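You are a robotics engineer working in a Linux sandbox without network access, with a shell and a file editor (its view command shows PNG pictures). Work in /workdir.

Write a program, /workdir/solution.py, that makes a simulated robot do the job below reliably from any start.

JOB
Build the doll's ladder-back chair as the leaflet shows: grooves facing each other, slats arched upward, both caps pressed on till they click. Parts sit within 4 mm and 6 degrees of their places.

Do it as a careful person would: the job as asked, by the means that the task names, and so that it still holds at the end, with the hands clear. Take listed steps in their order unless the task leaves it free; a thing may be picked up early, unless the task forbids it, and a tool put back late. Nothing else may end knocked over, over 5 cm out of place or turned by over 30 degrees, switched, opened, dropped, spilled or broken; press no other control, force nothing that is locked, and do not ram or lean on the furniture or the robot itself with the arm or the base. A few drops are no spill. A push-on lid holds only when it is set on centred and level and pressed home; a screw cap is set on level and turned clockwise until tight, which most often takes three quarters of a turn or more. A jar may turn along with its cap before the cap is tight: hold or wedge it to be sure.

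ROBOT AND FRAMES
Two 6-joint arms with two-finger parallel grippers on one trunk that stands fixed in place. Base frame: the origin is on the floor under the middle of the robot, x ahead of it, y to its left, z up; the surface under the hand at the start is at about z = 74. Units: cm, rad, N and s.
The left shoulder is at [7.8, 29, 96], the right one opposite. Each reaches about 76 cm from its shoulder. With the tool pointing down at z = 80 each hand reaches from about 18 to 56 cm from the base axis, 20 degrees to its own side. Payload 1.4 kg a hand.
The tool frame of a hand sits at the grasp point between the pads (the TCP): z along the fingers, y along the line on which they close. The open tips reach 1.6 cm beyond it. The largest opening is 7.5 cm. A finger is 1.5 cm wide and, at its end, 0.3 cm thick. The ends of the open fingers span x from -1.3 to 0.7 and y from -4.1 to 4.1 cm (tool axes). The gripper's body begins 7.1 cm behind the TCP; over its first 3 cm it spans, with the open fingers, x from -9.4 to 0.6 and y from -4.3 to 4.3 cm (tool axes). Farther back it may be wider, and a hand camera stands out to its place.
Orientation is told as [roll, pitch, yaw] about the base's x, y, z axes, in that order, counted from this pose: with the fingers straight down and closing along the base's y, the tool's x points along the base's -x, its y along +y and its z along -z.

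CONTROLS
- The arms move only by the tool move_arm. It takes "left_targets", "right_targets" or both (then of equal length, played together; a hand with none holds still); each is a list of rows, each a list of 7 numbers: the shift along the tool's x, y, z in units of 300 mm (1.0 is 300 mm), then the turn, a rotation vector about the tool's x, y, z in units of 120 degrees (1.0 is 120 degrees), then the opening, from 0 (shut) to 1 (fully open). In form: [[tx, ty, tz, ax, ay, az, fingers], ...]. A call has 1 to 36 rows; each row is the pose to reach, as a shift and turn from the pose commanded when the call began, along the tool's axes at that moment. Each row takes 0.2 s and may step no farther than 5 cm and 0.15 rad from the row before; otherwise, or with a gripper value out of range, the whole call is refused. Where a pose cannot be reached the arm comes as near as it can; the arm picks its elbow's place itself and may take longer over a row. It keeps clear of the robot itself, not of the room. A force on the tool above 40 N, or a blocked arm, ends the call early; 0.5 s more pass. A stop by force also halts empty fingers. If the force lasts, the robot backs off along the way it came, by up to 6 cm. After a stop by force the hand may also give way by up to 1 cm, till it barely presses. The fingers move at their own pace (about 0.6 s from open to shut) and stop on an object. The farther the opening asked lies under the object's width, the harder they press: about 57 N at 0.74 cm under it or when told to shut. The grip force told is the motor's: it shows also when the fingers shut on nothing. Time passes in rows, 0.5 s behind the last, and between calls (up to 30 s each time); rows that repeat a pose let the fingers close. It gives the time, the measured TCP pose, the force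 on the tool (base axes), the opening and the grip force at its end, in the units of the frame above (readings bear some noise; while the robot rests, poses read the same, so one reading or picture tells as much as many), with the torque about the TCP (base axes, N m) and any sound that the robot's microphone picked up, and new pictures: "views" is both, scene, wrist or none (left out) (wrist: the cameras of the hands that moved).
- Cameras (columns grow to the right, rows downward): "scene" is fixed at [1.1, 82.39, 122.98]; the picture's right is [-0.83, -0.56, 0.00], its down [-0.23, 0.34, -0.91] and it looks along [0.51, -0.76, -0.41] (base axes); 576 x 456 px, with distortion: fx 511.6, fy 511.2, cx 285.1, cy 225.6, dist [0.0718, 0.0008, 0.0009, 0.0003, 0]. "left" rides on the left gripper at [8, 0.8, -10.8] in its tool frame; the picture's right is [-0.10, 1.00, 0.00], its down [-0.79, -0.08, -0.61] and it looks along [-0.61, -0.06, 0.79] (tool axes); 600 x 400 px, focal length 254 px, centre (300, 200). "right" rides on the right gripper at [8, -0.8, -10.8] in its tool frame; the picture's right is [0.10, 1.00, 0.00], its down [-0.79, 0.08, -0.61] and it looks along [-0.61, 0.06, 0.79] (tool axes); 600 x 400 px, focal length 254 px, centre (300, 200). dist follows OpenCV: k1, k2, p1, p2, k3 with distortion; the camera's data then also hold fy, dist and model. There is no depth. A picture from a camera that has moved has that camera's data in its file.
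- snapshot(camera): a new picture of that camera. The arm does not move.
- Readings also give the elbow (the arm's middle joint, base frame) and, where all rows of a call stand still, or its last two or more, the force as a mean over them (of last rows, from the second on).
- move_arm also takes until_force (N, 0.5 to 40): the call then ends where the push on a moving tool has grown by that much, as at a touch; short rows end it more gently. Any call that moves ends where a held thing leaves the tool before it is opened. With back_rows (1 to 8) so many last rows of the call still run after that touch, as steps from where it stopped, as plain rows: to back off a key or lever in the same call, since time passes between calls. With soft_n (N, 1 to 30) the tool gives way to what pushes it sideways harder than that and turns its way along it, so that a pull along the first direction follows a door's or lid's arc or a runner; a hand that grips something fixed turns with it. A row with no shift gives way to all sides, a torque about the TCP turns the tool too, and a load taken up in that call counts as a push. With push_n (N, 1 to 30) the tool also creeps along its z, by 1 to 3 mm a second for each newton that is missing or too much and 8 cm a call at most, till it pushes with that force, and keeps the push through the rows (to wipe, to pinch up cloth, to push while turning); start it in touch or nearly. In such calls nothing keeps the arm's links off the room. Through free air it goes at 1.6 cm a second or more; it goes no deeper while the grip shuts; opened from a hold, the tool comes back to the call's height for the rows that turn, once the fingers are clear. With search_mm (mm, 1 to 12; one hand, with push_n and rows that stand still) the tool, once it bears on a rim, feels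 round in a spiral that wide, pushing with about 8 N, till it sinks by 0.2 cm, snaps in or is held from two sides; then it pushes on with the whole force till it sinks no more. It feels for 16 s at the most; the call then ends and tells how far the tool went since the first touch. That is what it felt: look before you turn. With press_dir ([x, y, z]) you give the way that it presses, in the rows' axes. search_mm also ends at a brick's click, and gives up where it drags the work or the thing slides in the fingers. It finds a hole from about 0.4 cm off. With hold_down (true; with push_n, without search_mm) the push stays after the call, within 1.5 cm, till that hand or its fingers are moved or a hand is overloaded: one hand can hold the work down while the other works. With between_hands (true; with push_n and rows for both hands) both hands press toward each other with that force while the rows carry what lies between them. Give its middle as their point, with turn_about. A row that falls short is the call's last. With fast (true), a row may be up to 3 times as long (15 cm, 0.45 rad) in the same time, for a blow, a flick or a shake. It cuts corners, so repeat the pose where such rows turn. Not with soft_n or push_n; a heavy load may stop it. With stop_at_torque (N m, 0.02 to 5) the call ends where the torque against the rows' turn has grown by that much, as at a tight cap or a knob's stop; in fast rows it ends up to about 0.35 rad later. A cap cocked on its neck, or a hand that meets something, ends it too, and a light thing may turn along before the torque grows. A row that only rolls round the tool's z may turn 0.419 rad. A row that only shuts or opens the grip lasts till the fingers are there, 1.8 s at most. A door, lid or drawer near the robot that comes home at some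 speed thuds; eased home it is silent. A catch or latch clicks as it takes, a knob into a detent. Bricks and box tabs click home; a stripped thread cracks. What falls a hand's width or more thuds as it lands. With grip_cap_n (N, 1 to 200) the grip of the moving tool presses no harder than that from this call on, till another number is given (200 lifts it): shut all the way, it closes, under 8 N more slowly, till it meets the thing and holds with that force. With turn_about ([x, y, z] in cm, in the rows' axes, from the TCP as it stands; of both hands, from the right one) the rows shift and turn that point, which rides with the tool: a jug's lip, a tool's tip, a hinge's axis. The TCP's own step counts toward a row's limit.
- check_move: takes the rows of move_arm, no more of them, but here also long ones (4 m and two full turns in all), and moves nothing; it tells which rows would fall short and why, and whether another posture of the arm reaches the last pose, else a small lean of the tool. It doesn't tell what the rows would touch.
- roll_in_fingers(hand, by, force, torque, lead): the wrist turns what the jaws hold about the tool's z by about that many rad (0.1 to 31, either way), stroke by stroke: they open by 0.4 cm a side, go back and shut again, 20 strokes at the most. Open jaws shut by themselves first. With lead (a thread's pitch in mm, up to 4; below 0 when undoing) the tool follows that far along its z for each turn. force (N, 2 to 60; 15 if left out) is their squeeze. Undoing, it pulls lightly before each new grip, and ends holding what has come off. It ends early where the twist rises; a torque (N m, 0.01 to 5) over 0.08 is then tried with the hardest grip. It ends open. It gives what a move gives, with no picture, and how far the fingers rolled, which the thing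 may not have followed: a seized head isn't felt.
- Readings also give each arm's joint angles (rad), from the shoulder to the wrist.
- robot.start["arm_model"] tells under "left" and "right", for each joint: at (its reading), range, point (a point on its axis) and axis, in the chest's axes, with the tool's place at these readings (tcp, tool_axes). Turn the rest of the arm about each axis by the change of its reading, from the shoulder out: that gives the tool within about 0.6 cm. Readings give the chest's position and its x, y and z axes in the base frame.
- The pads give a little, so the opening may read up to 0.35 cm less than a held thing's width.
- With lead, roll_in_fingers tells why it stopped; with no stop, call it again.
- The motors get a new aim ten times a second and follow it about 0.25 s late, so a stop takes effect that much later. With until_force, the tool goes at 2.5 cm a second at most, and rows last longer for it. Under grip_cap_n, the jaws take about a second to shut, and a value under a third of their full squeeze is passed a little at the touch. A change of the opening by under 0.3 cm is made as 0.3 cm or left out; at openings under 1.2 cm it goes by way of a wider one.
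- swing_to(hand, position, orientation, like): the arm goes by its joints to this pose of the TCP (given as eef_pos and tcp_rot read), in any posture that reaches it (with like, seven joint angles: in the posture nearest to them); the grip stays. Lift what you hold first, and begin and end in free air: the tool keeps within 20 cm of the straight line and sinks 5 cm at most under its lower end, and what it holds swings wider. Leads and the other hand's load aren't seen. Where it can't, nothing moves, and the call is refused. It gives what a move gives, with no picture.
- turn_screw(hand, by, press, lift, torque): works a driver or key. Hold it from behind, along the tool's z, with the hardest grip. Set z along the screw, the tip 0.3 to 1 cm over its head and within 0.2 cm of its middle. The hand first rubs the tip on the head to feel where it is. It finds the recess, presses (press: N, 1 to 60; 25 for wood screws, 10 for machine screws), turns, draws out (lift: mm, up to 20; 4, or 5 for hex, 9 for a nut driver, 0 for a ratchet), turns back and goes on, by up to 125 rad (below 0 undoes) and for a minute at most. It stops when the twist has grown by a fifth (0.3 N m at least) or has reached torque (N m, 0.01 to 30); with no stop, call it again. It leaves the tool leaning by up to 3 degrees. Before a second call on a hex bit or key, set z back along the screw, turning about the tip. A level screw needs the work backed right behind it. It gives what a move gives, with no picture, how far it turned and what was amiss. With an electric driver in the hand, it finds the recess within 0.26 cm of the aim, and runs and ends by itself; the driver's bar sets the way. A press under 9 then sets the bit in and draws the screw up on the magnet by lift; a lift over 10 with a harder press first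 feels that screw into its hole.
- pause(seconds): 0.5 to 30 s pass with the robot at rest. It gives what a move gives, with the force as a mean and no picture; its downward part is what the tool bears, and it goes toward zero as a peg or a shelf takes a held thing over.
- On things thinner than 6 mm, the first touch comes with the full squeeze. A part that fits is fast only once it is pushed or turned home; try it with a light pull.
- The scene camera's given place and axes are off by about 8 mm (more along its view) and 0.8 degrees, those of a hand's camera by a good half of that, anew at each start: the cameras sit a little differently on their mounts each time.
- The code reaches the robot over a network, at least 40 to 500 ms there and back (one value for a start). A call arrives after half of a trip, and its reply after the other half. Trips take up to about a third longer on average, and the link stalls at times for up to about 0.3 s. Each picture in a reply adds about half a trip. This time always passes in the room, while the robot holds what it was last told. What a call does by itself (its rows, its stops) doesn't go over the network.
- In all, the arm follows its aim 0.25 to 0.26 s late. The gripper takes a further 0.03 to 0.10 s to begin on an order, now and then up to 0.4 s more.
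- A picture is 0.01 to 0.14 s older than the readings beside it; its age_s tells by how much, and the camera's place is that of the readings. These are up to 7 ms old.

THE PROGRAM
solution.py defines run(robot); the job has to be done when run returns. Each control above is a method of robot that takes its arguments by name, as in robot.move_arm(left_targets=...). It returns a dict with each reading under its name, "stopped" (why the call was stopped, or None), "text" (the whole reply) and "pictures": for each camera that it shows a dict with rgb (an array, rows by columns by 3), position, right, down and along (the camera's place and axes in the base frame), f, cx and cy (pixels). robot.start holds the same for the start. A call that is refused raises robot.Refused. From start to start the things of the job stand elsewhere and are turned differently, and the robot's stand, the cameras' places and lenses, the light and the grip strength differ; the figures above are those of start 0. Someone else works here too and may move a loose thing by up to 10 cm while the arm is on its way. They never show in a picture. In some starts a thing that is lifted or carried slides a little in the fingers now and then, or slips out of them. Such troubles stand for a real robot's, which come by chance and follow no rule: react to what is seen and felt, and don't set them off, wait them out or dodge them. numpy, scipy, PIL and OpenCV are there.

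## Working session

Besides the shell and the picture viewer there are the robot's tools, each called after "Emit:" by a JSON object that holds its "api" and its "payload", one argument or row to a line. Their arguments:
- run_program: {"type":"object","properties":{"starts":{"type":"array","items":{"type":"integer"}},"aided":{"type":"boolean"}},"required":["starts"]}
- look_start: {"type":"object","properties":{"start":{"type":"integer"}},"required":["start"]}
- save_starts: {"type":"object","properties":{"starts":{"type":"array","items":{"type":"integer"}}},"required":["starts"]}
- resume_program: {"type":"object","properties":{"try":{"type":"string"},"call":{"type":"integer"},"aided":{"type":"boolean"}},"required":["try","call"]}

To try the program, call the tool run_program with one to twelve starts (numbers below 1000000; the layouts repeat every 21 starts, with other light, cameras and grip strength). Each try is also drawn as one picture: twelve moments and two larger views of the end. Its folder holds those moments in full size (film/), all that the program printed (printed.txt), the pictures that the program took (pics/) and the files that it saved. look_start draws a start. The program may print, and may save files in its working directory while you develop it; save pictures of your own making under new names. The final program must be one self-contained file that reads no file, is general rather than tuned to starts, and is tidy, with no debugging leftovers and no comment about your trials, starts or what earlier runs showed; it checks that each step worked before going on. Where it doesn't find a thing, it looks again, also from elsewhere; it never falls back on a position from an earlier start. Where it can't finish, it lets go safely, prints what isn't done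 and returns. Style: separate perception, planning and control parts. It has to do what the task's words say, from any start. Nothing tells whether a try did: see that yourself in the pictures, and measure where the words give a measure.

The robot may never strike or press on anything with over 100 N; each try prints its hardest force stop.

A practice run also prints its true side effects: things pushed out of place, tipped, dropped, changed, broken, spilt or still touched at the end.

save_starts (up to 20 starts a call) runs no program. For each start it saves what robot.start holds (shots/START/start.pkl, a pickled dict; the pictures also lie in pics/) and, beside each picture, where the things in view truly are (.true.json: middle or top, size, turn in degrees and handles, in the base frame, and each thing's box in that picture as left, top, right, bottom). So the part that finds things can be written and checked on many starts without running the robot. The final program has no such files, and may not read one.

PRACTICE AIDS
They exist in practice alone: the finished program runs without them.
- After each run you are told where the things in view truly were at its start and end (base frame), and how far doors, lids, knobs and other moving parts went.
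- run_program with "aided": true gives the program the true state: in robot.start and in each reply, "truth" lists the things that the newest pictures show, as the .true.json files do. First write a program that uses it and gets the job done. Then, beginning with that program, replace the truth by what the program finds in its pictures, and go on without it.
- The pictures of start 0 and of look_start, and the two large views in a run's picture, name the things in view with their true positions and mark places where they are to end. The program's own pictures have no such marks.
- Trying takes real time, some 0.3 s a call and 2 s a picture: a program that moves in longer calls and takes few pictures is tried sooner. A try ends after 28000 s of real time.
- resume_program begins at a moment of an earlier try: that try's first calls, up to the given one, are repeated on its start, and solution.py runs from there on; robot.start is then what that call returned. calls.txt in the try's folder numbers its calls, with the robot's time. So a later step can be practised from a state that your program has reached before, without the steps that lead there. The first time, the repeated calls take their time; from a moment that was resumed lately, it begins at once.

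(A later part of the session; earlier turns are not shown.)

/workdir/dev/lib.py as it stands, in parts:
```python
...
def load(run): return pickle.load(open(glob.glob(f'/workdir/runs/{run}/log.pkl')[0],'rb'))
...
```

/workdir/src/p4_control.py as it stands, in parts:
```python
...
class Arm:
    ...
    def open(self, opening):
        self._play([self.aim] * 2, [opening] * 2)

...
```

```bash
cd /workdir/dev && cat build.sh wrap.py fake.py toy.py lib.py show.py calls.py truth.py brief.sh d1.py
```

```text
#!/bin/bash
# build.sh            -> clean;  build.sh dev [experiment] -> with recorder
cd /workdir
if [ "$1" = dev ]; then cat src/p*.py dev/wrap.py $2 > solution.py; else cat src/p*.py | grep -v '#DEV' | grep -v '^ *DBG(' > solution.py; fi
python -m py_compile solution.py && wc -l solution.py


# ---- development wrapper
import pickle, time, traceback, re, os
np.set_printoptions(precision=2, suppress=True, linewidth=200)
def tw(T):
    t=to_twist(T); t[3:]=np.degrees(t[3:]); return t
def dump_state(b):
    sc=b.scene; idx=lambda n: None if n is None else (sc.nodes.index(n) if n in sc.nodes else 'keep')
    return dict(cov=sc.covariance.astype(np.float64), nodes=[(idx(n.parent),n.T,n.known) for n in sc.nodes],
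        hands={h:(x.read.T,x.width) for h,x in sc.hands.items()}, arms={h:(a.aim,a.opening,a.lead.copy()) for h,a in b.arms.items()},
        extra={k:v for k,v in vars(b).items() if isinstance(v,(int,float,np.ndarray))}, done=[sc.nodes.index(n) for n in getattr(b,'done',[])])
def load_state(b,s):
    sc=b.scene; sc.covariance=s['cov'].copy(); sc.views={}
    for n,(p,T,k) in zip(sc.nodes,s['nodes']):
        if p!='keep': n.parent=None if p is None else sc.nodes[p]
        n.T,n.known=T,k
    for h,(T,w) in s['hands'].items(): sc.hands[h].read.T=T; sc.hands[h].open_to(w)
    for h,(aim,o,l) in s['arms'].items(): b.arms[h].aim,b.arms[h].opening,b.arms[h].lead=aim,o,l.copy()
    vars(b).update(s['extra']); b.done=[sc.nodes[i] for i in s['done']]
class Rec:
    def __init__(self,robot):
        self.robot=robot; self.start=robot.start; self.Refused=robot.Refused; self.log=[dict(name='start',r=robot.start,state=None)]; self.b=None
    def __getattr__(self,name):
        def f(**kw):
            if self.b: self.log[-1]['state']=dump_state(self.b)
            r=getattr(self.robot,name)(**kw)
            self.log.append(dict(name=name,kw=kw,r=r,state=None,stack=[x.name for x in traceback.extract_stack() if x.filename==f.__code__.co_filename][1:-1]))
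            odd=[x for x in r['text'].split('\n') if not re.match(r'(time_s|left_|right_|chest|taken|stops so far|\w+ joints allow|truth)',x)]
            if odd: DBG('   ',' | '.join(odd)[:300])
            return r
        return f
REC=None
def DBG(*a): print('[%d]'%(len(REC.log)-1 if REC else 0),*[round(x,2) if isinstance(x,float) else x for x in a],file=open('dbg.txt','a'))
_init=Builder.__init__
def _init2(self,robot):
    _init(self,robot); robot.b=self
Builder.__init__=_init2
def resumed(robot,run,call):
    log=pickle.load(open(f'/workdir/runs/{run}/log.pkl','rb')); now=robot.start
    robot.start=log[0]['r']; b=Builder(robot); load_state(b,log[call]['state']); robot.log=log[:call+1]
    for l in robot.log[1:]: l['r'].pop('pictures',0)
    return b
_run=globals().get('run')
def run(robot):
    global REC
    REC=Rec(robot); t0=time.time()
    try: (globals().get('main') or _run)(REC)
    except Exception: DBG(traceback.format_exc()); print(traceback.format_exc()[-200:])
    finally:
        if REC.b: REC.log[-1]['state']=dump_state(REC.b)
        pickle.dump(REC.log,open('log.pkl','wb')); print('calls',len(REC.log),'pics',sum(l['name']=='snapshot' for l in REC.log),'wall %.0f cpu %.0f'%(time.time()-t0,time.process_time()))
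from lib import *
import lib, traceback
def truth_of(s):
    th=[]
    for f in glob.glob(f'/workdir/shots/{s}/pics/*.true.json'):
        for t in json.load(open(f))['things']:
            if not any(u['name']==t['name'] and np.linalg.norm(np.subtract(u['centre'],t['centre']))<.5 for u in th): th.append(t)
    return th
class Fake:
    def __init__(s,start): s.start=start; s.r=dict(start); s.r['stopped']=None; s.r['text']='heard: snap'; s.rows=0; s.calls=0
    def move_arm(s,**kw):
        h=[h for h in SIDES if h+'_targets' in kw][0]; rows=np.array(kw[h+'_targets']); assert len(rows)<=36
        T0=last=read_pose(s.r,h); s.rows+=len(rows); s.calls+=1
        for row in rows:
            T=T0@from_twist(row[:6]*np.repeat([30,np.radians(120)],3)); d,a=gap(last,T); assert d<5 and a<8.59,(d,a); last=T; assert 0<=row[6]<=1
        s.r=dict(s.r); s.r[h+'_eef_pos']=T[:3,3]; s.r[h+'_tcp_rot']=Rotation.from_matrix((T@FINGERS_DOWN)[:3,:3]).as_euler('xyz'); s.r[h+'_width']=max(row[6]*7.5,s.hold.get(h,0))
        if row[6]>0: s.hold.pop(h,0)
        return s.r
    hold={}
def setup(s):
    st=pickle.load(open(f'../shots/{s}/start.pkl','rb')); R=Fake(st); R.hold={}; b=Builder(R); sc=b.scene; th=truth_of(s)
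    P=lambda t: shift(*t['centre'][:2],t['foot_top_z'][0])@turn(Z,t['yaw'])
    get=lambda n: sorted([t for t in th if n in t['name']],key=lambda t:-t['centre'][1])
    for n,things in (('frame',[sc.frame]),('pad',[sc.pad]),('cap',sc.caps),('board',sc.boards)):
        for x,t in zip(things,get(n)): sc.put(x,None,P(t),spread())
    for p in sc.posts+sc.slats: p.known=True
    for x in sc.things:
        if not x.known: print('  no truth for',x.kind); sc.put(x,None,shift(29,47,74),spread())
    b.look=lambda *a,**k: set(); sc.calibrate=lambda:0; sc.report=['aaa99']; sc.choose=lambda t,o:(sc.put(t,*o[0]) or 1,0)
    for a in b.arms.values():
        def grip(w,a=a,g=a.grip): R.hold[a.side]=w-.08; g(w)
        a.grip=grip
    return b,R
if __name__=='__main__':
    v='-v' in sys.argv
    for s in [int(a) for a in sys.argv[1:] if a!='-v']:
        b,R=setup(s); notes=[]
        lib.DBG=(lambda *a: print(*a)) if v else (lambda *a: notes.append(a[0][:4]+':'+a[1][0]) if a[0] in('post','slat','cap','pad','shove') else notes.append('%.1f'%a[1]) if a[0]=='slid' else 0)
        lib.Builder=lambda r: b; t=time.time()
        try: run(R); res='ok'
        except Exception as e: res=repr(e)+' '+' '.join(x.name for x in traceback.extract_tb(e.__traceback__)[2:])
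        lib.Builder=Builder
        print(s,res,'cpu %.0f rows %d calls %d'%(time.time()-t,R.rows,R.calls),*notes,flush=True)
"""offline smoke test: ray-cast pictures and toy physics.  toy.py start[:event,event] ...   event = drop<n> | move<n> (n-th grip)"""
from lib import *
import lib, traceback
from fake import truth_of
COL={'frame':(205,140,90),'post':(190,120,72),'slat':(190,120,72),'cap':(170,102,60),'pad':(190,190,200),'board':(200,182,145),'finger':(60,60,60),'palm':(50,50,50)}
PL={}
def render(nodes,C,rng):
    v,u=np.mgrid[:400,:600]; d=np.stack([(u-299.5)/254,(v-199.5)/254,np.ones(u.shape)],-1); dw=d@C[:3,:3].T
    t=(74-C[2,3])/np.minimum(dw[...,2],-1e-6); x=C[0,3]+t*dw[...,0]; on=(x>23)&(x<100)
    depth=np.where(on,t,1e4); im=np.where(on[...,None],(205,162,112),(110,105,100)).astype(np.float32)
    for n in nodes:
        T=inverse(C)@n.world; I=inverse(T)
        for s in n.shape.solids:
            P=apply(T,s)
            if P[:,2].max()<1: continue
            if P[:,2].min()>.5: px=P[:,:2]/P[:,2:]*254+(300,200); a=np.maximum(px.min(0).astype(int)-1,0); b=np.minimum(px.max(0).astype(int)+2,(600,400))
            elif n.kind=='palm': continue
            else: a,b=(0,0),(600,400)
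            if b[0]<=a[0] or b[1]<=a[1]: continue
            if id(s) not in PL: PL[id(s)]=(s,np.unique(ConvexHull(s).equations.round(5),axis=0))
            pl=PL[id(s)][1]; w=np.s_[a[1]:b[1],a[0]:b[0]]; rate=d[w]@(pl[:,:3]@I[:3,:3]).T+1e-12; hit=-(pl[:,:3]@I[:3,3]+pl[:,3])/rate
            e=np.where(rate<0,hit,-np.inf); k=e.argmax(-1); e=e.max(-1); m=(e<np.where(rate>0,hit,np.inf).min(-1))&(e>.5)&(e<depth[w])
            sh=.62+.38*(pl[:,:3]@n.world[:3,:3].T@unit((-.45,.3,.85))); depth[w][m]=e[m]; im[w][m]=sh[k[m]][:,None]*COL[n.kind]
    edge=np.abs(cv2.Laplacian(np.minimum(depth,120).astype(np.float32),-1))>.3; im[edge]*=.93
    return (cv2.GaussianBlur(im,(0,0),.7)+rng.normal(0,1.5,im.shape)).clip(0,255).astype(np.uint8)
class Toy:
    Refused=ValueError
    def __init__(s,n,events):
        s.start=st=pickle.load(open(f'../shots/{n%21}/start.pkl','rb')); s.w=w=Scene(st); th=truth_of(n%21); s.rng=np.random.default_rng(n); s.events=events; s.grips=s.calls=s.pics=0; s.since=0; s.snapped=[]; s.stuck=None
        get=lambda k: sorted([t for t in th if k in t['name']],key=lambda t:-t['centre'][1])
        for k,things in (('frame',[w.frame]),('pad',[w.pad]),('cap',w.caps),('board',w.boards)):
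            for x,t in zip(things,get(k)): w.put(x,None,shift(*t['centre'][:2],t['foot_top_z'][0])@turn(Z,t['yaw']),spread())
        for x in w.posts+w.slats: x.known=True
        for x in w.caps:
            if not x.known or x.position[1]>46: w.put(x,None,shift(29.2,46.8,74)@turn(Z,s.rng.uniform(0,360))@patterns_for('cap')[0].rests[1],spread())
        s.aim={h:w.hands[h].read.T for h in SIDES}; s.r=dict(st); s.r['stopped']=None; st['stopped']=None
        for h in SIDES: w.hands[h].bias.T=from_twist(s.rng.normal(size=6)*loose(.2,1.5))
        st['pictures']={h:s.picture(h) for h in SIDES}
    def picture(s,h):
        H=s.w.hands[h]; C=H.read.T@H.mount
        return dict(rgb=render(s.w.blockers(),H.camera.world,s.rng),position=C[:3,3],right=C[:3,0],down=C[:3,1],along=C[:3,2],f=254,cx=300,cy=200)
    def snapshot(s,camera): s.pics+=1; return dict(pictures={camera:s.picture(camera)},text='taken',stopped=None)
    def place(s,x):
        w=s.w
        if x.kind=='frame' or (x.kind!='post' and len(w.fitted(w.posts))<2): return
        for host,T in sorted(w.places(x),key=lambda p:gap(p[0].world@p[1],x.world)[1]):
            D=inverse(host.world@T)@x.world
            if np.hypot(*D[:2,3])<(1 if D[2,3]>0 else 6) and -6<D[2,3]<{'post':1.7,'slat':11,'cap':.9,'pad':1.4}[x.kind] and gap(D,np.eye(4))[1]<25: return host,T,D
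    def fall(s,x,scatter):
        w=s.w; c=x.centre+s.rng.normal(0,scatter,3); low=x.vertices[:,2].min()-w.ground(x.centre)
        if x.kind=='frame': T=on_table(x.world)
        elif low<.6 and not scatter and x.kind=='cap': T=raised(x.world,-low)
        else:
            for _ in range(200):
                p=patterns_for(x.kind)[0]; T=shift(*c[:2],w.ground(c))@turn(Z,s.rng.uniform(0,360))@p.rests[s.rng.integers(len(p.rests))]; pts=apply(T,x.shape.skin)
                if pts[:,0].min()>25 and all(o.shape.distance(apply(inverse(o.world),pts)).min()>-.1 for o in w.things if o is not x): break
                c=c+s.rng.normal(0,1,3)
        w.put(x,None,T,spread())
    def move_arm(s,**kw):
        w=s.w; h=[h for h in SIDES if h+'_targets' in kw][0]; H=w.hands[h]; rows=np.array(kw[h+'_targets']); assert len(rows)<=36; T0=last=s.aim[h]; s.calls+=1; s.since+=1; text=''; stopped=None
        for row in rows:
            T=T0@from_twist(row[:6]*np.repeat([30,np.radians(120)],3)); d,a=gap(last,T); assert d<5 and a<8.59 and 0<=row[6]<=1,(d,a,row); last=s.aim[h]=H.read.T=T
            load=next((x for x in w.things if x.parent is H.tcp),None); want=row[6]*7.5
            if load:
                p=s.place(load)
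                if p and load.kind=='post' and abs(p[2][2,3])<.35 and len(rows)>=16: w.frame.T=on_table(load.world@inverse(p[1]))
                elif p and p[2][2,3]<0:
                    H.read.T=p[0].world@p[1]@inverse(load.seen_from(H.read))
                    if load.kind=='cap' and p[2][2,3]<-1.8 and load not in s.snapped: s.snapped.append(load); text='heard: snap'
                if want>H.width+.2:
                    w.put(load,p[0],raised(p[1],3*(f'stick{s.grips}' in s.events)),spread()) if p else s.fall(load,0); H.open_to(want)
                    if f'stick{s.grips}' in s.events: s.stuck=(load,p[1])
                elif f'drop{s.grips}' in s.events and s.since>=2:
                    s.fall(load,3); H.open_to(0); stopped='the held thing left the tool'; DBG('  toy dropped',load.kind,load.centre); break
            else:
                if want<H.width and want==0 and d==0:
                    g=corners(np.arange(-1,.61,.2),np.arange(-H.width/2,H.width/2,.02),np.arange(.2,1.6,.1))
                    for x in w.things[:9]:
                        y=g[x.shape.distance(apply(inverse(x.seen_from(H.tcp)),g))<0,1] if np.linalg.norm(x.centre-H.tcp.position)<12 else []
                        if len(y):
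                            w.put(x,H.tcp,shift(y=-(y.max()+y.min())/2)@x.seen_from(H.tcp),spread()); want=y.max()-y.min()-.05; s.grips+=1; s.since=0; break
                H.open_to(want)
                if s.stuck and np.linalg.norm(apply(H.tcp.world,1.6*Z)-apply(s.stuck[0].world,3.3*Z))<.8: s.stuck[0].T=s.stuck[1]; s.stuck=None
        if f'move{s.grips}' in s.events and s.since==4: w.frame.T=shift(*s.rng.uniform((3,-4),(7,4)))@w.frame.T@turn(Z,s.rng.uniform(-30,30)); DBG('  toy moved frame')
        s.r=dict(s.r,text=text,stopped=stopped); T=H.read.T; s.r[h+'_eef_pos']=T[:3,3]; s.r[h+'_tcp_rot']=Rotation.from_matrix((T@FINGERS_DOWN)[:3,:3]).as_euler('xyz'); s.r[h+'_width']=H.width
        return s.r
if __name__=='__main__':
    for a in sys.argv[1:]:
        n,_,ev=a.partition(':'); R=Toy(int(n),ev.split(',')); f=open(f'../tmp/toy_{n}.txt','w'); t=time.time()
        DBG=lib.DBG=lambda *a: print('[%d]'%R.calls,*[round(x,2) if isinstance(x,float) else x for x in a],file=f,flush=True)
        try: run(R)
        except Exception: print(traceback.format_exc()[-900:])
        print(a,'cpu %.0f calls %d pics %d'%(time.time()-t,R.calls,R.pics),'in chair:',len(R.w.family(R.w.frame))-1,'snapped',len(R.snapped),flush=True)
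import pickle, glob, json, time, sys, os
for f in sorted(glob.glob('/workdir/src/p*.py')): exec(compile(open(f).read(),f,'exec'))
np.set_printoptions(precision=2,suppress=True,linewidth=200)
def overlay(sc,view,things=None,s=2,crop=None,blockers=None,label=''):
    im=cv2.resize(view.image[...,::-1].clip(0,255).astype(np.uint8),None,fx=s,fy=s,interpolation=cv2.INTER_CUBIC)
    for t in sc.traces([view],[t for t in sc.things if t.known] if things is None else things,blockers):
        for u in (t.pixels+.5)*s-.5: im[int(round(u[1])),int(round(u[0]))]=(0,255,0)
    if crop is not None:
        u=(view.project(np.asarray(crop[0],float))[0]*s); r=int(crop[1]*s)
        im=cv2.getRectSubPix(im,(2*r+1,2*r+1),(float(int(np.clip(u[0],r,im.shape[1]-r-1))),float(int(np.clip(u[1],r,im.shape[0]-r-1)))))
    im=np.ascontiguousarray(im[::-1,::-1])
    if label: cv2.putText(im,label,(3,14),0,.5,(255,255,0),1)
    return im
def sheet(path,ims,cols):
    ims=list(ims); h=max(i.shape[0] for i in ims); w=max(i.shape[1] for i in ims)
    ims=[cv2.copyMakeBorder(i,0,h-i.shape[0],0,w-i.shape[1],0) for i in ims]
    while len(ims)%cols: ims.append(ims[0]*0)
    cv2.imwrite(path,np.vstack([np.hstack(ims[i:i+cols]) for i in range(0,len(ims),cols)]))
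def tw(T):
    t=to_twist(T); t[3:]=np.degrees(t[3:]); return t
_src=open('/workdir/dev/wrap.py').read()
exec(_src[_src.index('def dump_state'):_src.index('class Rec')])
def DBG(*a): print(*[round(x,2) if isinstance(x,float) else x for x in a])
class Dummy:
    def __init__(s,start): s.start=start
def load(run): return pickle.load(open(glob.glob(f'/workdir/runs/{run}/log.pkl')[0],'rb'))
def at(log,i,views=True,state=None):
    """the builder as it was after call i, with the pictures that were current then"""
    b=Builder(Dummy(log[0]['r'])); load_state(b,log[i if state is None else state]['state'])
    while views and log[i]['name']=='snapshot':
        for h,p in log[i]['r']['pictures'].items():
            if h not in b.scene.views: b.scene.see(h,p)
        i-=1
    return b
from lib import *
# show.py run cols scale [crop=node:radius] calls...
log=load(sys.argv[1]); cols=int(sys.argv[2]); s=float(sys.argv[3]); ims=[]; crop=None; plain=False
for a in sys.argv[4:]:
    if a=='plain': plain=True; continue
    if a.startswith('crop='): crop=a[5:].split(':') if a[5:] else None; continue
    i=int(a); j=i
    while j+1<len(log) and log[j+1]['name']=='snapshot': j+=1
    b=at(log,i,state=j); sc=b.scene; h=list(log[i]['r']['pictures'])[0]
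    c=None if not crop else (apply(sc.things[int(crop[0])].world,[float(x) for x in crop[2:5]] or [0,0,0]),int(crop[1]))
    ims.append(overlay(sc,sc.views[h],things=[] if plain else None,s=s,crop=c,label=f'{i} {h}'))
sheet('../tmp/a.png',ims,cols)
from lib import *
log=load(sys.argv[1]); b=Builder(Dummy(log[0]['r']))
for i in range(int(sys.argv[2]),min(len(log),int(sys.argv[3])+1)):
    l=log[i]; r=l['r']
    if l['name']!='move_arm': print(i,l['name'],l['kw'].get('camera')); continue
    h=[k for k in l['kw'] if 'targets' in k][0].split('_')[0]; load_state(b,l['state'])
    print(i,h,len(l['kw'][h+'_targets']),'/'.join(x for x in l['stack'][3:-1]),'pos',np.array(r[h+'_eef_pos']),'aim',b.arms[h].aim[:3,3],'q',b.arms[h].model.joints(read_pose(r,h)),'w',r[h+'_width'],'F',r[h+'_contact_force'],'STOP' if r['stopped'] else '')
from lib import *
log=load(sys.argv[1]); last=None; F=None; cur={}
for i,l in enumerate(log):
    tr=l['r'].get('truth')
    if not tr or i<int(sys.argv[2]) or i>int(sys.argv[3]): continue
    fr=[t for t in tr if 'frame' in t['name']]
    if not fr: continue
    g=lambda t:np.array(t['centre'],float)
    yaw=fr[0].get('yaw',0)
    F=shift(*g(fr[0]))@turn(Z,yaw)
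    rows=[(t['name'].split()[-1][:2],apply(inverse(F),g(t)),t['tilt']) for t in tr if t['name'].split()[-1] in('post','slat','cap','pad')]
    rows=sorted([r for r in rows if np.hypot(*r[1][:2])<8],key=lambda r:(r[0],round(r[1][0]/3),r[1][2]))
    now={(n,round(p[0]/3),round(p[2]/3.6-.25)*(n=='sl')):p for n,p,_ in rows}; now['f']=g(fr[0])
    if any(k not in cur or np.abs(cur[k]-p).max()>0.19 for k,p in now.items()):
        j=i
        while log[j]['name']=='snapshot': j-=1
        print(i,'/'.join(log[j].get('stack',[])[-3:-1]),'F %.1f %.1f %.1f %d t%d'%(*g(fr[0]),yaw,fr[0]['tilt']),' '.join('%s(%.1f %.1f %.1f t%d)'%(n,p[0],p[1]-3.59,p[2],t) for n,p,t in rows).replace('0.0','0').replace('-0 ','0 ')); cur.update(now)
#!/bin/bash
# brief.sh run [from] : compact log
for r in "$@"; do echo "=== $r"; cut -c1-190 /workdir/runs/$r/dbg.txt | grep -v '   try' | grep -v -E 'approach|hover|offer|DOWN|find board|\] +stopped|press|surprise|\] grip|seat|slid|^ |^\[4\] find (cap|pad)|\] (post|slat|cap|pad) (left|right)' | sed -E 's/( [a-z]{2}[LR][0-9]{2})+ ?[a-zLR0-9]*$//; s/; the commanded.*//; s/\(the readings.*//' | cut -c1-130; done
from lib import *
import lib
from fake import truth_of
NAME={'frame':'doll chair frame','post':'grooved post','slat':'arched slat','pad':'seat pad','cap':'post cap','board':'parts board'}
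def err(t,truth):
    c=[x for x in truth if x['name']==NAME[t.kind]]
    if not c: return 'no truth'
    x=min(c,key=lambda x:np.linalg.norm(t.centre[:2]-x['centre'][:2]))
    dy=wrap(heading(t.world[:3,0])-x['yaw'])
    if t.kind=='pad': dy=wrap(2*dy)/2
    if t.kind=='cap': dy=tilt(t.world)-x['tilt']
    d=np.linalg.norm(t.centre[:2]-x['centre'][:2])
    return '%.1f/%d'%(d,dy)+('!!!' if d>2.5 or abs(dy)>7 else '')
if __name__=='__main__':
  v='-v' in sys.argv; tries=[]
  lib.DBG=(lambda *a: (tries.append(a),v and print(*a)))
  for a in [a for a in sys.argv[1:] if a!='-v']:
    if '_' in a:
        log=load(a); s=int(a.split('start')[1])%21; sc=Scene(log[0]['r']); sc.calibrate()
        for l in log[1:]:
            if l['name']=='move_arm': sc.follow(l['r'],[h for h in SIDES if h+'_targets' in l['kw']][0])
            else:
                for h,p in l['r']['pictures'].items(): sc.see(h,p)
            if len(sc.views)==2: break
    else: s=int(a); sc=Scene(pickle.load(open(f'../shots/{s}/start.pkl','rb'))); sc.calibrate()
    t0=time.time(); out=[]
    for t in sc.boards+[sc.frame,sc.pad]+sc.caps:
        tries.clear(); ok=sc.find(t)
        out.append('%s %s (%s)'%(t.kind[0],err(t,truth_of(s)) if ok else 'MISS',' '.join('%d'%(100*x[3]) for x in tries)))
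    print(a,'%.0fs'%(time.time()-t0),' '.join(out),flush=True)
```

```bash
cd /workdir && ls runs && ls shots | head -30 && cat dev/b1.py dev/b2.py && ls runs/013_start0 | head -20 && ls start0/pics
```

```text
003_start0
004_start0
004_start6
005_start0
006_start0
007_start0
008_start2
008_start3
009_start0
010_start0
010_start1
010_start4
010_start5
010_start7
010_start8
011_start0
011_start1
011_start10
011_start2
011_start6
011_start9
013_start0
013_start1
013_start11
013_start12
013_start13
013_start18
013_start2
013_start4
013_start5
013_start6
013_start7
013_start8
014_start0
014_start5
0
1
10
11
12
13
14
15
16
17
18
19
2
20
3
4
5
6
7
8
9
from lib import *
pts=[];free=[]
for run in ('014_start0','014_start5'):
    start,out=pickle.load(open(f'../runs/{run}/body.pkl','rb')); b=Handler(Dummy(start)); print(b.arms['left'].model.base,b.arms['right'].model.base)
    for h,poses,txt in out:
        m=1 if h=='left' else -1; mount=b.scene.hands[h].mount
        g=re.search(r"\(row (\d+): ([^;]*); short by ([\d.]+)",txt)
        if g and 'body' in g.group(2):
            k=int(g.group(1))-1; T=poses[k]; d=unit(poses[k-1][:3,3]-T[:3,3]); T=shift(*d*float(g.group(3)))@T
            pts.append(np.r_[(T@mount)[:3,3]*(1,m,1),T[:3,3]*(1,m,1),k,m,b.arms[h].model.joints(T)])
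            last=k-1
        elif g: last=int(g.group(1))-2
        elif 'every' in txt: last=35
        else: print(txt[:200]); continue
        free+=[(T@mount)[:3,3]*(1,m,1) for T in poses[4:last]]
pts=np.array(pts); free=np.array(free); print(len(pts))
im=np.full((700,1300,3),255,np.uint8)
col=lambda z:(int(np.clip((z-76)*7,0,255)),0,int(np.clip(255-(z-76)*7,0,255)))
for p in pts:
    cv2.circle(im,(int(600-p[1]*10),int(650-p[0]*20)),3,col(p[2]),-1)
    cv2.circle(im,(int(750+p[0]*20),int(680-(p[2]-74)*16)),3,(0,160,0) if abs(p[1]-30)<11 else (0,0,0) if p[1]>10 else (255,0,255),-1)
for x in range(0,30,5):
    cv2.line(im,(0,650-x*20),(720,650-x*20),(200,200,200)); cv2.putText(im,str(x),(2,650-x*20),0,.4,(0,0,0)); cv2.line(im,(750+x*20,0),(750+x*20,700),(200,200,200)); cv2.putText(im,str(x),(750+x*20,695),0,.4,(0,0,0))
for y in range(-10,60,10): cv2.putText(im,str(y),(600-y*10,695),0,.4,(0,0,0))
for z in range(75,115,5): cv2.putText(im,str(z),(725,680-(z-74)*16),0,.4,(0,0,0))
cv2.imwrite('../tmp/a.png',im); np.save('../tmp/body.npy',pts)
from lib import *
pts=np.load('../tmp/body.npy')
start,out=pickle.load(open(f'../runs/014_start0/body.pkl','rb')); b=Handler(Dummy(start))
def seg(p,a,c):
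    t=np.clip((p-a)@(c-a)/((c-a)@(c-a)),0,1); return np.linalg.norm(p-a-t*(c-a)),t
def box(p): return np.linalg.norm(np.maximum([p[0]-16,abs(p[1])-42.3,p[2]-83.3],0))
R=[]
for p in pts:
    h='left' if p[7]>0 else 'right'; K=b.arms[h].model; q=p[8:]; F=K.frames(q); T=K.tcp(q); cam=(T@b.scene.hands[h].mount)[:3,3]; tip=apply(T,1.6*Z)
    R.append([box(cam),box(tip),seg(cam,K.base-13*Z,K.base)[0],*seg(cam,F[1][:3,3],F[2][:3,3]),seg(tip,K.base-13*Z,K.base)[0],p[6],*cam,*q])
R=np.array(R)
a=R[:,0]<3.8; print('cam-box',a.sum(),np.percentile(R[a,0],[5,50,90,99,100]))
c=~a&(R[:,1]<3.8); print('tip-box',c.sum(),np.percentile(R[c,1],[5,50,90,99,100]))
d=~a&~c&(R[:,2]<10); print('cam-col',d.sum(),np.percentile(R[d,2],[5,50,90,99,100]),np.percentile(R[d,3],[5,50,90,99,100]))
print(R[~a&~c&~d][:40])
calls.txt
dbg.txt
film
film.png
log.pkl
pics
printed.txt
solution.py
000_left.json
000_left.png
000_right.json
000_right.png
000_scene.json
000_scene.png
```

View /workdir/runs/013_start7/film.png

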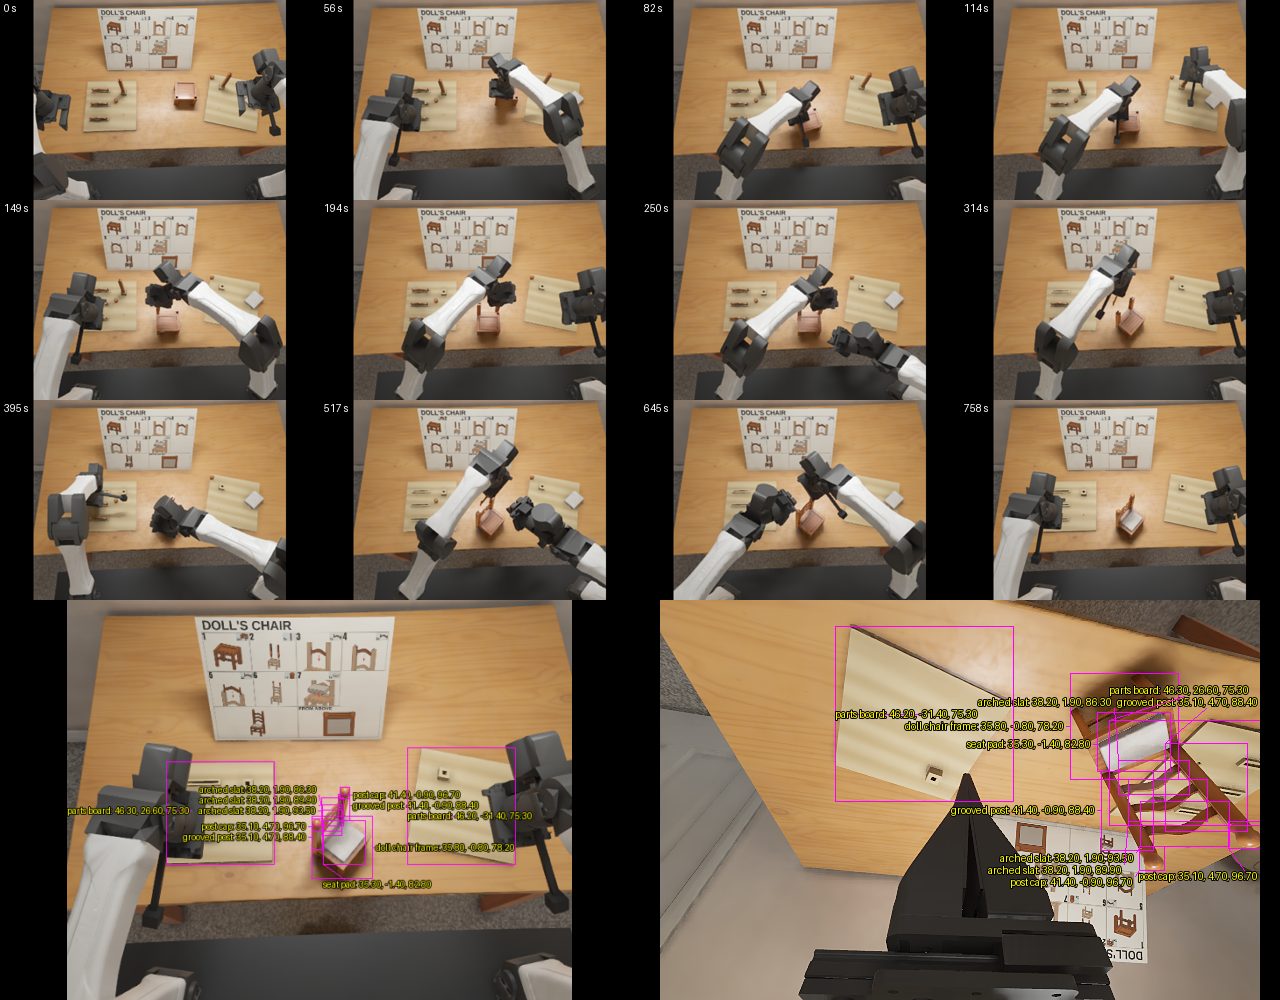

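```bash
cd /workdir && cut -c1-170 runs/013_start7/dbg.txt | grep -v '   try' | head -150; cat runs/013_start7/printed.txt
```

```text
[4] find board True [46.7  26.34 75.29] -90.64 0.0
[4] find board True [ 46.43 -31.9   75.29] -104.53 0.0
[4] find frame True [49.58 -9.19 78.25] 86.63 0.0
[4] find cap True [48.2  23.56 76.02] -0.32 0.0
[4] find cap False [-0.    0.    1.22] 0.0 0.0
[4] find pad True [ 46.06 -41.83  75.64] 130.23 0.0
[8] find cap True [ 58.55 -23.7   76.02] -0.11 0.0
[8] shove right [-0.22  3.26  9.68] -161.99 [35.5  1. ]
[11] approach frame [ 0.    0.55 -2.31  0.52  2.35 -0.67] frR76 boR81 caR75
[13] approach frame [-0.03  0.1   0.02 -0.04  0.12  0.12] frR77 boR80
[15] grip 2.09 [-0.55 -0.35  0.3 ] [ 0.02 -0.   -0.14  0.    0.    0.  ]
[23] shove left [-4.43 -0.92  9.68] -14.94 [35.48  0.05]
[27] approach frame [-0.23  0.53 -1.91 -1.67 -1.39 -0.69] frL76 slL75 slL77 slL76 boL76 boL83 caL76 caL83
[29] approach frame [-0.11  0.05  0.06 -0.04  0.39 -0.26] frL76 slL75 slL78 slL80 boL77 boL82 caL79 caL81
[31] grip 1.04 [ 0.68 -0.23  1.78] [ 0.01 -0.   -0.07 -0.    0.    0.  ]
[38] post right [   0.      0.     10.2  -172.13    0.     52.63] 0.0
[41] approach post [-4.7  -0.35 -7.54  1.88 -0.62  0.67] poR84 boR79 caR83
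[43] approach post [ 0.38 -0.03 -0.02  0.62  0.1   0.19] poR83 boR77 paR53 caR82
[45] surprise 3 [('pad', np.float64(0.5), np.float64(0.6))]
[45] approach post [ 0.25 -0.14 -0.19 -0.6  -0.88  0.2 ] poR84 boR77 paR59 caR84
[47] surprise 6 [('pad', np.float64(0.5), np.float64(0.63))]
[47] approach post [ 0.37 -0.16 -0.11 -0.73 -1.67  0.05] poR84 boR78 paR62 caR84
[49] approach post [-0.5   0.29  0.21  1.14  2.71 -0.4 ] poR84 boR78 paR52 caR83
[52] grip 1.4 [-0.29  0.08  0.5 ] [-0.12 -0.   -0.1  -0.    0.   -0.  ]
[60] offer [ 0.96 -0.41  1.28] [  5.62   0.03   8.36 171.71  -1.77 -52.97] poR76 slR69 slR69 slR83 boR75 slL75 slL76 slL76 boL77 frL76 poR82 frR83 boL81 poL75 paL65 caR81
[63] offer [-0.15  0.16  2.17] frL75 poR84 frR84 poL75
[66] hover [-0.12  0.03  0.94] [ 0.39 -0.48 -0.36] frL75
[69] DOWN [-0.03 -0.02 -0.64] [ 0.1 -0.3 -0.2] frL75
[72] seat [ 0.01  0.02 -1.76] [ 1.1 -1.2  4.8]
[76] sits post 0.04 0.41 poR76 slR69 slR71 boR77 frL75 poL78 slL75 slL76 slL78 boL77 frR84 poR84 boL81 paL65 caR80 caL78 caL71
[76] post left [   0.      0.     10.2  -172.13    0.     52.63] 0.0
[79] approach post [-4.67 -0.18 -6.75  0.74 -0.07  0.05] poL84 boL79
[81] approach post [ 0.16  0.03  0.07  0.29 -0.04  0.01] poL83 slL81 boL76
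[83] grip 1.4 [-0.67  0.42  0.56] [ 0.08 -0.   -0.03 -0.    0.    0.  ]
[91] offer [-0.98 -0.48  1.18] [   5.54   -0.01    8.3  -172.14   -0.67   51.88] frR78 poR82 slR69 slR68 slR70 boR73 frL80 poL82 boL78 poR81 poL84 paL68 caL78 caR76
[94] offer [-0.04  0.09  1.6 ] frR78 poR83 frL80 poL83 poR81 poL81
[97] hover [0.16 0.09 0.99] [-0.37 -0.49  0.46] frR79
[100] DOWN [0.39 0.06 0.13] [0.  0.9 2.1] frR78
[103] hover [-0.04  0.14  0.67] [-0.27 -0.2   0.31] frR78
[106] DOWN [ 0.28 -0.04  0.12] [-1.1  1.5  3.6] frR78
[109] hover [-0.03 -0.02  0.48] [-0.06  0.3  -0.04] frR78
[112] DOWN [0.22 0.09 0.09] [ 1.1 -0.3  3.4] poL75
[115] hover [ 0.1  -0.01  0.52] [ 0.16 -0.03  0.37] frR79
[118] DOWN [0.23 0.02 0.1 ] [1.7 0.  3.9] frR78
[121] hover [0.04 0.07 0.57] [-0.16  0.02  0.14] frR78
[124] DOWN [ 0.    0.06 -0.03] [-0.4  1.2  2.4] frR77
[127] hover [-0.08  0.05  0.38] [-0.52  0.14 -0.19] frR79
[130] DOWN [-0.11  0.16 -0.99] [-0.6 -0.4  0.1] frR78
[133] seat [-0.09  0.11 -1.84] [ 0.2 -0.4  5.3]
[139] sits post 0.02 0.39 frR78 poR80 poR79 slR72 slR73 slR73 boR76 frL83 poL81 poL84 boR79 boL80 paR69 paL69 caR79 caR75 caL78
[139] slat left [   0.28   -0.      3.49 -174.27    0.     45.07] 0.0
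[143] approach slat [-1.11 -0.21 -2.95 -0.97 -1.91  0.68] slL79 slL76 slL77 boL73
[145] approach slat [-0.01 -0.08 -0.17  0.07 -0.18  0.11] slL78 slL79 slL78 boL74 caL76
[147] grip 0.36 [-0.22  0.21  0.16] [-0.07 -0.   -0.14  0.   -0.    0.  ]
[155] offer [-0.05  0.29  1.24] [  1.35   0.01   3.13 173.78   0.72 -45.49] frL82 poL83 poL84 poR82 poR80 slR78 boL81 slR75 slR75 boR74 slL77 paL71 boL81
[158] offer [-0.15 -0.03  0.95] frL84 poL83 poL84 poR83 poR78 slR79 slL77
[161] hover [-0.1  -0.    0.38] [ 0.28  0.18 -0.  ] slL77
[164] DOWN [-0.33 -0.17 -0.58] [ 1.2 -0.6  0.4] slR78
[167] DOWN [-0.17 -0.08 -0.39] [ 0.8 -0.5  0.7] slR79
[171] slid 5.48 [-0.06 -0.05 -4.77] [-1.2  0.4  1. ]
[175] sits slat 8.5 1.55 frL83 poL82 poL80 poR80 poR83 boL80 slR73 slR74 boR74 paL72 caL70
[175] poke right [  0.     1.03   4.96 104.09 104.09 -37.89]
[179] astray ['slat'] poR74 poR75 slR25 poR81 poR76 slR70 boR71 caR77
[187] sits slat 0.11 0.43 frR82 poR82 poR80 frL75 poL76 poL76 slL75 slL77 boL76 slR72 slR69 boR71 boL75 caL80
[187] slat left [   0.1    -0.      3.51 -176.69    0.     34.35] 0.0
[190] approach slat [-1.19 -0.37 -3.82  0.07 -1.84  0.21] slL80 slL71 boL76
[192] approach slat [ 0.04 -0.13 -0.04  0.14  0.17 -0.45] slL79 slL75 boL75 caL80
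[194] approach slat [0.04 0.05 0.14 0.15 0.12 0.16] slL77 slL74 boL75 caL82
[196] grip 0.4 [-1.01  0.27  0.16] [ 0.06  0.    0.16 -0.   -0.    0.  ]
[205] offer [-0.34  0.33  0.91] [   1.19   -0.      3.05 -176.58    0.1    34.49] frL81 poL79 poL84 slL69 poR82 poR76 slR78 boL81 slL76 paL72 boR77 boL84
[208] offer [-0.08 -0.05  0.98] frL84 poL82 poL82 slL73 poR83 poR79 slR79 slL75
[211] hover [ 0.   -0.05  0.4 ] [ 0.01  0.32 -0.08] slL72
[214] DOWN [ 0.05 -0.01 -0.45] [ 1.5 -1.7  0.9] slL71
[217] DOWN [-0.08 -0.04 -0.61] [0.8 0.1 0.8] slL74
[221] slid 6.52 [-0.06 -0.02 -6.03] [ 0.7 -0.5  0.4]
[225] sits slat 5.12 1.43 frL82 poL82 poL79 slL50 poR81 poR76 boL79 paL71 boR76 caL78
[225] poke left [   0.68   -0.      5.05 -175.73    0.     38.96]
[229] approach slat [-0.41 -0.22 -1.28 -0.88  0.22 -1.45] frL75 poL57 poL80 slL78 slL75 boL80 paL66
[231] surprise 3 [('board', np.float64(0.46), np.float64(0.81))]
[231] approach slat [ 0.06 -0.14 -0.12  0.1  -0.15 -0.32] frL70 poL52 poL77 slL76 boL80 paL72
[233] approach slat [-0.08  0.2   0.28  0.99 -0.13  0.78] frL82 poL77 poL78 slL66 slL54 boL78 paL64
[235] surprise 3 [('frame', np.float64(0.84), np.float64(0.83)), ('post', np.float64(0.79), np.float64(0.8)), ('post', np.float64(0.8), np.float64(0.82)), ('slat', np.flo
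[235] approach slat [ 0.02 -0.31 -0.21 -1.52  0.11 -0.39] frL83 poL79 poL82 slL78 slL72 boL81 paL72
[237] surprise 3 [('frame', np.float64(0.83), np.float64(0.81)), ('post', np.float64(0.79), np.float64(0.79)), ('post', np.float64(0.78), np.float64(0.8)), ('slat', np.fl
[237] approach slat [-0.06 -0.2  -0.16 -1.21  0.08 -1.45] frL81 poL79 poL80 slL70 slL66 boL78 paL71
[246] sits slat 0.05 0.75 frR77 poR82 poR75 slR78 frL83 poL80 poL79 slL54 slR75 boR76 boL81 boR79 paL70 caR82
[246] slat left [   0.1    -0.      3.51 -176.69    0.     34.35] 0.0
[250] approach slat [-1.15 -0.22 -3.59  0.09 -1.58 -0.09] slL76 boL75 caL77
[252] approach slat [-0.07 -0.16  0.08  0.21 -0.05 -0.3 ] slL78 boL77 caL63
[254] approach slat [ 0.04 -0.09  0.01  0.18  0.39  0.07] slL79 boL77 caL64
[256] grip 0.4 [-0.21 -0.09  0.59] [-0.01  0.   -0.08  0.   -0.    0.  ]
[264] offer [-0.39  0.2   0.92] [   1.19   -0.02    3.28 -176.4     0.05   34.42] frL81 poL78 poL83 slL66 slL74 poR82 poR80 slR79 slR79 boL81 slL79 boR74 paL67 boL83
[267] offer [-0.03 -0.07  1.06] frL83 poL79 poL79 slL74 slL76 poR84 poR81 slR76 slR79 slL79
[270] hover [-0.08  0.03  0.47] [-0.05 -0.04  0.08] slL74
[273] DOWN [-0.02 -0.02 -0.56] [1.5 0.  1.4] slL75
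[276] DOWN [-0.04 -0.06 -0.68] [ 1.3 -0.1  0.8] slL69
[280] slid 3.8 [-0.11  0.01 -3.74] [ 1.8 -0.8  1.2]
[284] sits slat 0.1 0.18 frL81 poL82 poL76 slL80 slL60 poR76 poR76 slR80 boL79 boR74 paL72 caL76
[284] cap left [ -0.3    0.25   2.03  53.38 146.67 -11.83] 0.0
[287] approach cap [-2.18 -0.24 -3.59  1.02 -1.08 -0.33] boL76 boL82 caL82 caL76
[289] approach cap [-0.09 -0.06 -0.07 -0.28 -0.19 -0.13] boL72 boL81 caL79 caL72
[291] grip 1.69 [-0.95  0.04  0.65] [-0.01 -0.   -0.05 -0.   -0.    0.  ]
[298] offer [-0.07  0.27  1.4 ] [   0.34   -0.      1.85  -53.1  -146.09   12.34] frL77 poL80 poL66 slL55 slL72 poR78 poR74 slR83 boL82 paL68 boL80 caL68 caR80
[301] offer [-0.1   0.02  0.86] frL79 poL81 poL60 slL72 poR79 poR77 slR81 caL74 caR79
[304] surprise 3 [('frame', np.float64(0.79), np.float64(0.78)), ('post', np.float64(0.82), np.float64(0.82)), ('post', np.float64(0.41), np.float64(0.55))]
[304] hover [-0.07 -0.05  0.4 ] [-0.06 -0.14  0.11] poL54
[307] DOWN [-0.03 -0.04 -0.46] [ 1.  -0.3  0.1] slL54
[310] press 4 [-0.09 -0.02 -0.75] [ 2.3 -0.9  4.3] 0.63 0.22
[313] press 8 [-0.06 -0.02 -0.78] [ 1.1 -0.6  8.2] 0.58 0.38
[316] press 12 [-0.06 -0.02 -0.8 ] [ 0.9  0.2 11.3] 0.82 0.56
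[319] press 15 [-0.05 -0.02 -0.79] [-0.1 -0.5 14.6] 1.44 0.77
[320]     heard: snap
[325] cap right [ -0.39   0.     2.03   0.   155.     0.  ] 0.0
[328] approach cap [-2.11 -0.24 -4.19 -0.11 -1.55  0.25] boR77 caR82
[330] approach cap [-0.31  0.03 -0.04 -0.78 -0.93 -0.51] boR74 caR78
[332] approach cap [ 0.36  0.    0.21 -0.42  0.42 -1.36] boR72 caR78
[334] approach cap [ 0.22 -0.17  0.1  -0.47  0.22 -1.14] boR73 caR77
[336] approach cap [ 0.01  0.08 -0.01 -0.19 -0.18 -0.41] boR71 caR75
[338] grip 1.66 [-1.27  0.    0.33] [ 0.07  0.   -0.06 -0.    0.01 -0.  ]
[346] offer [-0.16  0.15  1.47] [   0.47    0.      1.96   -0.1  -154.44   -0.3 ] frR80 poR80 poR79 slR79 slR78 slR76 caR68 frL75 poL76 poL76 slL69 slL70 slL75 caL72 boR7
[349] offer [-0.05 -0.07  1.01] frR79 poR79 poR79 slR80 slR81 slR77 caR66 frL76 poL78 poL76 slL73 slL69 slL72 caL73 caR74 caL84
[352] hover [-0.12 -0.02  0.56] [ 0.26  0.09 -0.28] slL63
[355] DOWN [ 0.06 -0.14 -0.42] [1.  2.2 0.6] slL66
[358] press 4 [ 0.04 -0.05 -0.71] [1.4 0.7 4.2] 0.36 0.29
[361] press 8 [ 0.06 -0.05 -0.72] [0.  0.8 7.5] 0.68 0.37
[364] press 12 [ 0.02 -0.14 -0.68] [-1.3 -0.3 11. ] 0.53 0.58
[367] press 15 [ 0.03 -0.06 -0.75] [ 0.5 -0.1 12.7] 0.53 0.6
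[368]     heard: snap
[373] pad right [   0.28   -0.      2.43 -179.32    0.     15.69] 0.0
[376] approach pad [-1.14 -0.11 -2.84 -1.67 -2.26  1.35] paR70 boR80
[378] approach pad [ 0.2  -0.09  0.13  0.36 -0.08 -0.17] paR69 boR80
[380] grip 5.51 [-0.85  0.25  0.62] [ 0.05 -0.   -0.05 -0.    0.    0.  ]
[387] offer [0.51 0.04 2.35] [ -0.05  -0.     2.32 178.88  -0.5  -15.16] frR78 poR78 slR83 slR84 slR74 caR73 frL72 poL74 poL72 slL70 slL71 slL61 caL62 caL62 boL79 paR70 b
[390] offer [ 0.12 -0.17  0.83] frR75 poR80 slR83 slR82 slR78 frL71 poL74 poL72 slL70 slL64 slL62 caL68 caL60 paR69 paL66
[393] hover [-0.03 -0.09  0.63] [-0.11  0.03  0.01] caL62
[396] DOWN [ 0.07 -0.11 -0.4 ] [-0.6  0.1  2.2] slL61
[400] placed [ 0.04  0.01  0.16 -2.25  1.22  0.06] frR73 paR59 poR78 poR69 slR77 slR78 slR82 frL73 paL64 poL75 poL76 slL71 slL77 slL66 caL72 caL66 boL79 boR84 boR79 boL78
[407] sits pad 0.08 2.21 frR78 paR73 poR77 poR74 slR82 slR86 slR83 frL73 paL74 poL72 poL72 slL62 slL60 slL67 caL60 caL63 boL79 boR81 boR76 boL78
[411] sits post 0.1 0.66 frR82 paR75 poR82 poR80 slR79 slR81 slR84 caR72 boR78 paL71 poL84 caL69 caL70 boR79 boL80 boL77
[411] sits post 0.09 1.79 frR82 paR75 poR82 poR80 slR79 slR81 slR84 caR72 boR78 paL71 poL84 caL69 caL70 boR79 boL80 boL77
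[411] sits slat 0.1 1.41 frR82 paR75 poR82 poR80 slR79 slR81 slR84 caR72 boR78 paL71 poL84 caL69 caL70 boR79 boL80 boL77
[411] sits slat 0.11 0.43 frR82 paR75 poR82 poR80 slR79 slR81 slR84 caR72 boR78 paL71 poL84 caL69 caL70 boR79 boL80 boL77
[411] sits slat 0.15 0.23 frR82 paR75 poR82 poR80 slR79 slR81 slR84 caR72 boR78 paL71 poL84 caL69 caL70 boR79 boL80 boL77
[411] sits pad 0.1 1.48 frR82 paR75 poR82 poR80 slR79 slR81 slR84 caR72 boR78 paL71 poL84 caL69 caL70 boR79 boL80 boL77
The chair is built.
calls 414 pics 192 wall 2112 cpu 202
```

```bash
cd /workdir && cat runs/01[0-3]_*/dbg.txt | grep -E '^\[[0-9]+\]     [a-z]' | grep -v ' try ' | sed -E 's/^\[[0-9]+\] +//; s/[0-9]+(\.[0-9]+)?/N/g; s/(left|right)/H/g' | cut -c1-260 | sort | uniq -c | sort -rn | head -30
```

```text
     83 H hand out of reach, approached as far as the arm can: row N (row N: joint N at its end (N is at the shoulder); short by N cm and N rad)
     57 H hand out of reach, approached as far as the arm can: row N (row N: the arm would meet the robot's body; short by N cm and N rad)
     12 heard: snap
      9 stopped in row N (H hand): the force on the tool passed its limit at N N (the readings are from after the stop); the commanded pose is now the measured one
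      8 stopped in row N (H hand): the held thing H the tool; the commanded pose is now the measured one
      6 H hand out of reach, approached as far as the arm can: row N (row N: joint N, N at its end (N is at the shoulder); short by N cm and N rad)
      2 H hand out of reach, approached as far as the arm can: row N (row N: the arm can't take that pose from this posture; short by N cm and N rad)
      1 stopped in row N (H hand): the force on the tool passed its limit at N N (the readings are from after the stop) (hand on the robot's body); the commanded pose is now the measured one
      1 stopped in row N (H hand): the arm was blocked (hand on something outside); the commanded pose is now the measured one
      1 stopped in row N (H hand): the arm was blocked (arm near the robot's body); the commanded pose is now the measured one
      1 heard: thud, thud
      1 heard: thud | stopped in row N (H hand): the held thing H the tool; the commanded pose is now the measured one
      1 heard: thud
      1 H hand out of reach, approached as far as the arm can: row N (row N: the arm would meet the robot's body; short by N cm and N rad) | stopped in row N (H hand): the arm was blocked (hand on the other arm); the commanded pose is now the measured one
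      1 H hand out of reach, approached as far as the arm can: row N (row N: the arm would meet the other arm; short by N cm and N rad)
      1 H hand out of reach, approached as far as the arm can: row N (row N: the arm is stretched; short by N cm and N rad)
```

```bash
cd /workdir/dev && export OMP_NUM_THREADS=1 OPENBLAS_NUM_THREADS=1 && cat > s1.py <<'E'
from lib import *
# where did slipped things end up
for run in sorted(glob.glob('../runs/01[0-3]_*')):
    try: log=pickle.load(open(run+'/log.pkl','rb'))
    except Exception: continue
    for i,l in enumerate(log):
        st=l['r'].get('stopped') or ''
        if 'left the tool' in st or 'out of reach' in l['r'].get('text',''):
            h=[k for k in l['kw'] if 'targets' in k][0].split('_')[0]
            if 'out of reach' in l['r']['text']:
                print(run[8:],i,'SHORT',[x for x in l['r']['text'].split('\n') if 'reach' in x][0][:250]); continue
            g=max(j for j in range(i) if 'grip' in log[j].get('stack',[]))
            print(run[8:],i,h,'/'.join(l['stack'][3:6]),'dt %.1f'%(l['r']['time_s']-log[g]['r']['time_s']),'from',np.round(log[g]['r'][h+'_eef_pos']),'at',np.round(l['r'][h+'_eef_pos']))
E
python s1.py | awk '!/SHORT/ || c++<5'
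```

```text
011_start0 143 left reach/travel/follow dt 4.1 from [47. 46. 78.] at [48. 39. 82.]
011_start10 306 SHORT right hand out of reach, approached as far as the arm can: row 4 (row 4: the arm would meet the robot's body; short by 0.9 cm and 0.0 rad)
011_start9 215 SHORT left hand out of reach, approached as far as the arm can: row 16 (row 16: the arm would meet the robot's body; short by 0.6 cm and 0.14 rad)
013_start0 207 left fit_slat/thread_slat/offer dt 5.1 from [40. 46. 78.] at [45. 35. 85.]
013_start0 307 left fit_slat/thread_slat/take dt 23.7 from [34.  1. 99.] at [32. 27. 79.]
013_start1 52 right fit_post/offer/reach dt 11.3 from [ 55. -28.  85.] at [46. -4. 93.]
013_start1 351 left fit_cap/offer/reach dt 5.3 from [48. 22. 76.] at [48. 16. 86.]
013_start12 175 left fit_post/offer/reach dt 186.7 from [53. 26. 84.] at [ 35.   3. 101.]
013_start13 270 SHORT left hand out of reach, approached as far as the arm can: row 14 (row 14: the arm would meet the robot's body; short by 1.0 cm and 0.07 rad)
013_start13 301 SHORT left hand out of reach, approached as far as the arm can: row 1 (row 1: the arm would meet the robot's body; short by 2.3 cm and 0.105 rad)
013_start13 302 SHORT left hand out of reach, approached as far as the arm can: row 4 (row 4: the arm would meet the robot's body; short by 0.6 cm and 0.017 rad)
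013_start18 19 left place_chair/shove/pick dt 1.6 from [54. -0. 84.] at [54. -0. 86.]
013_start2 385 right fit_pad/offer/reach dt 10.5 from [ 53. -37.  77.] at [ 42. -24.  85.]
013_start6 446 left survey/search/reach dt 351.7 from [37. 41. 78.] at [41. 53. 83.]
```

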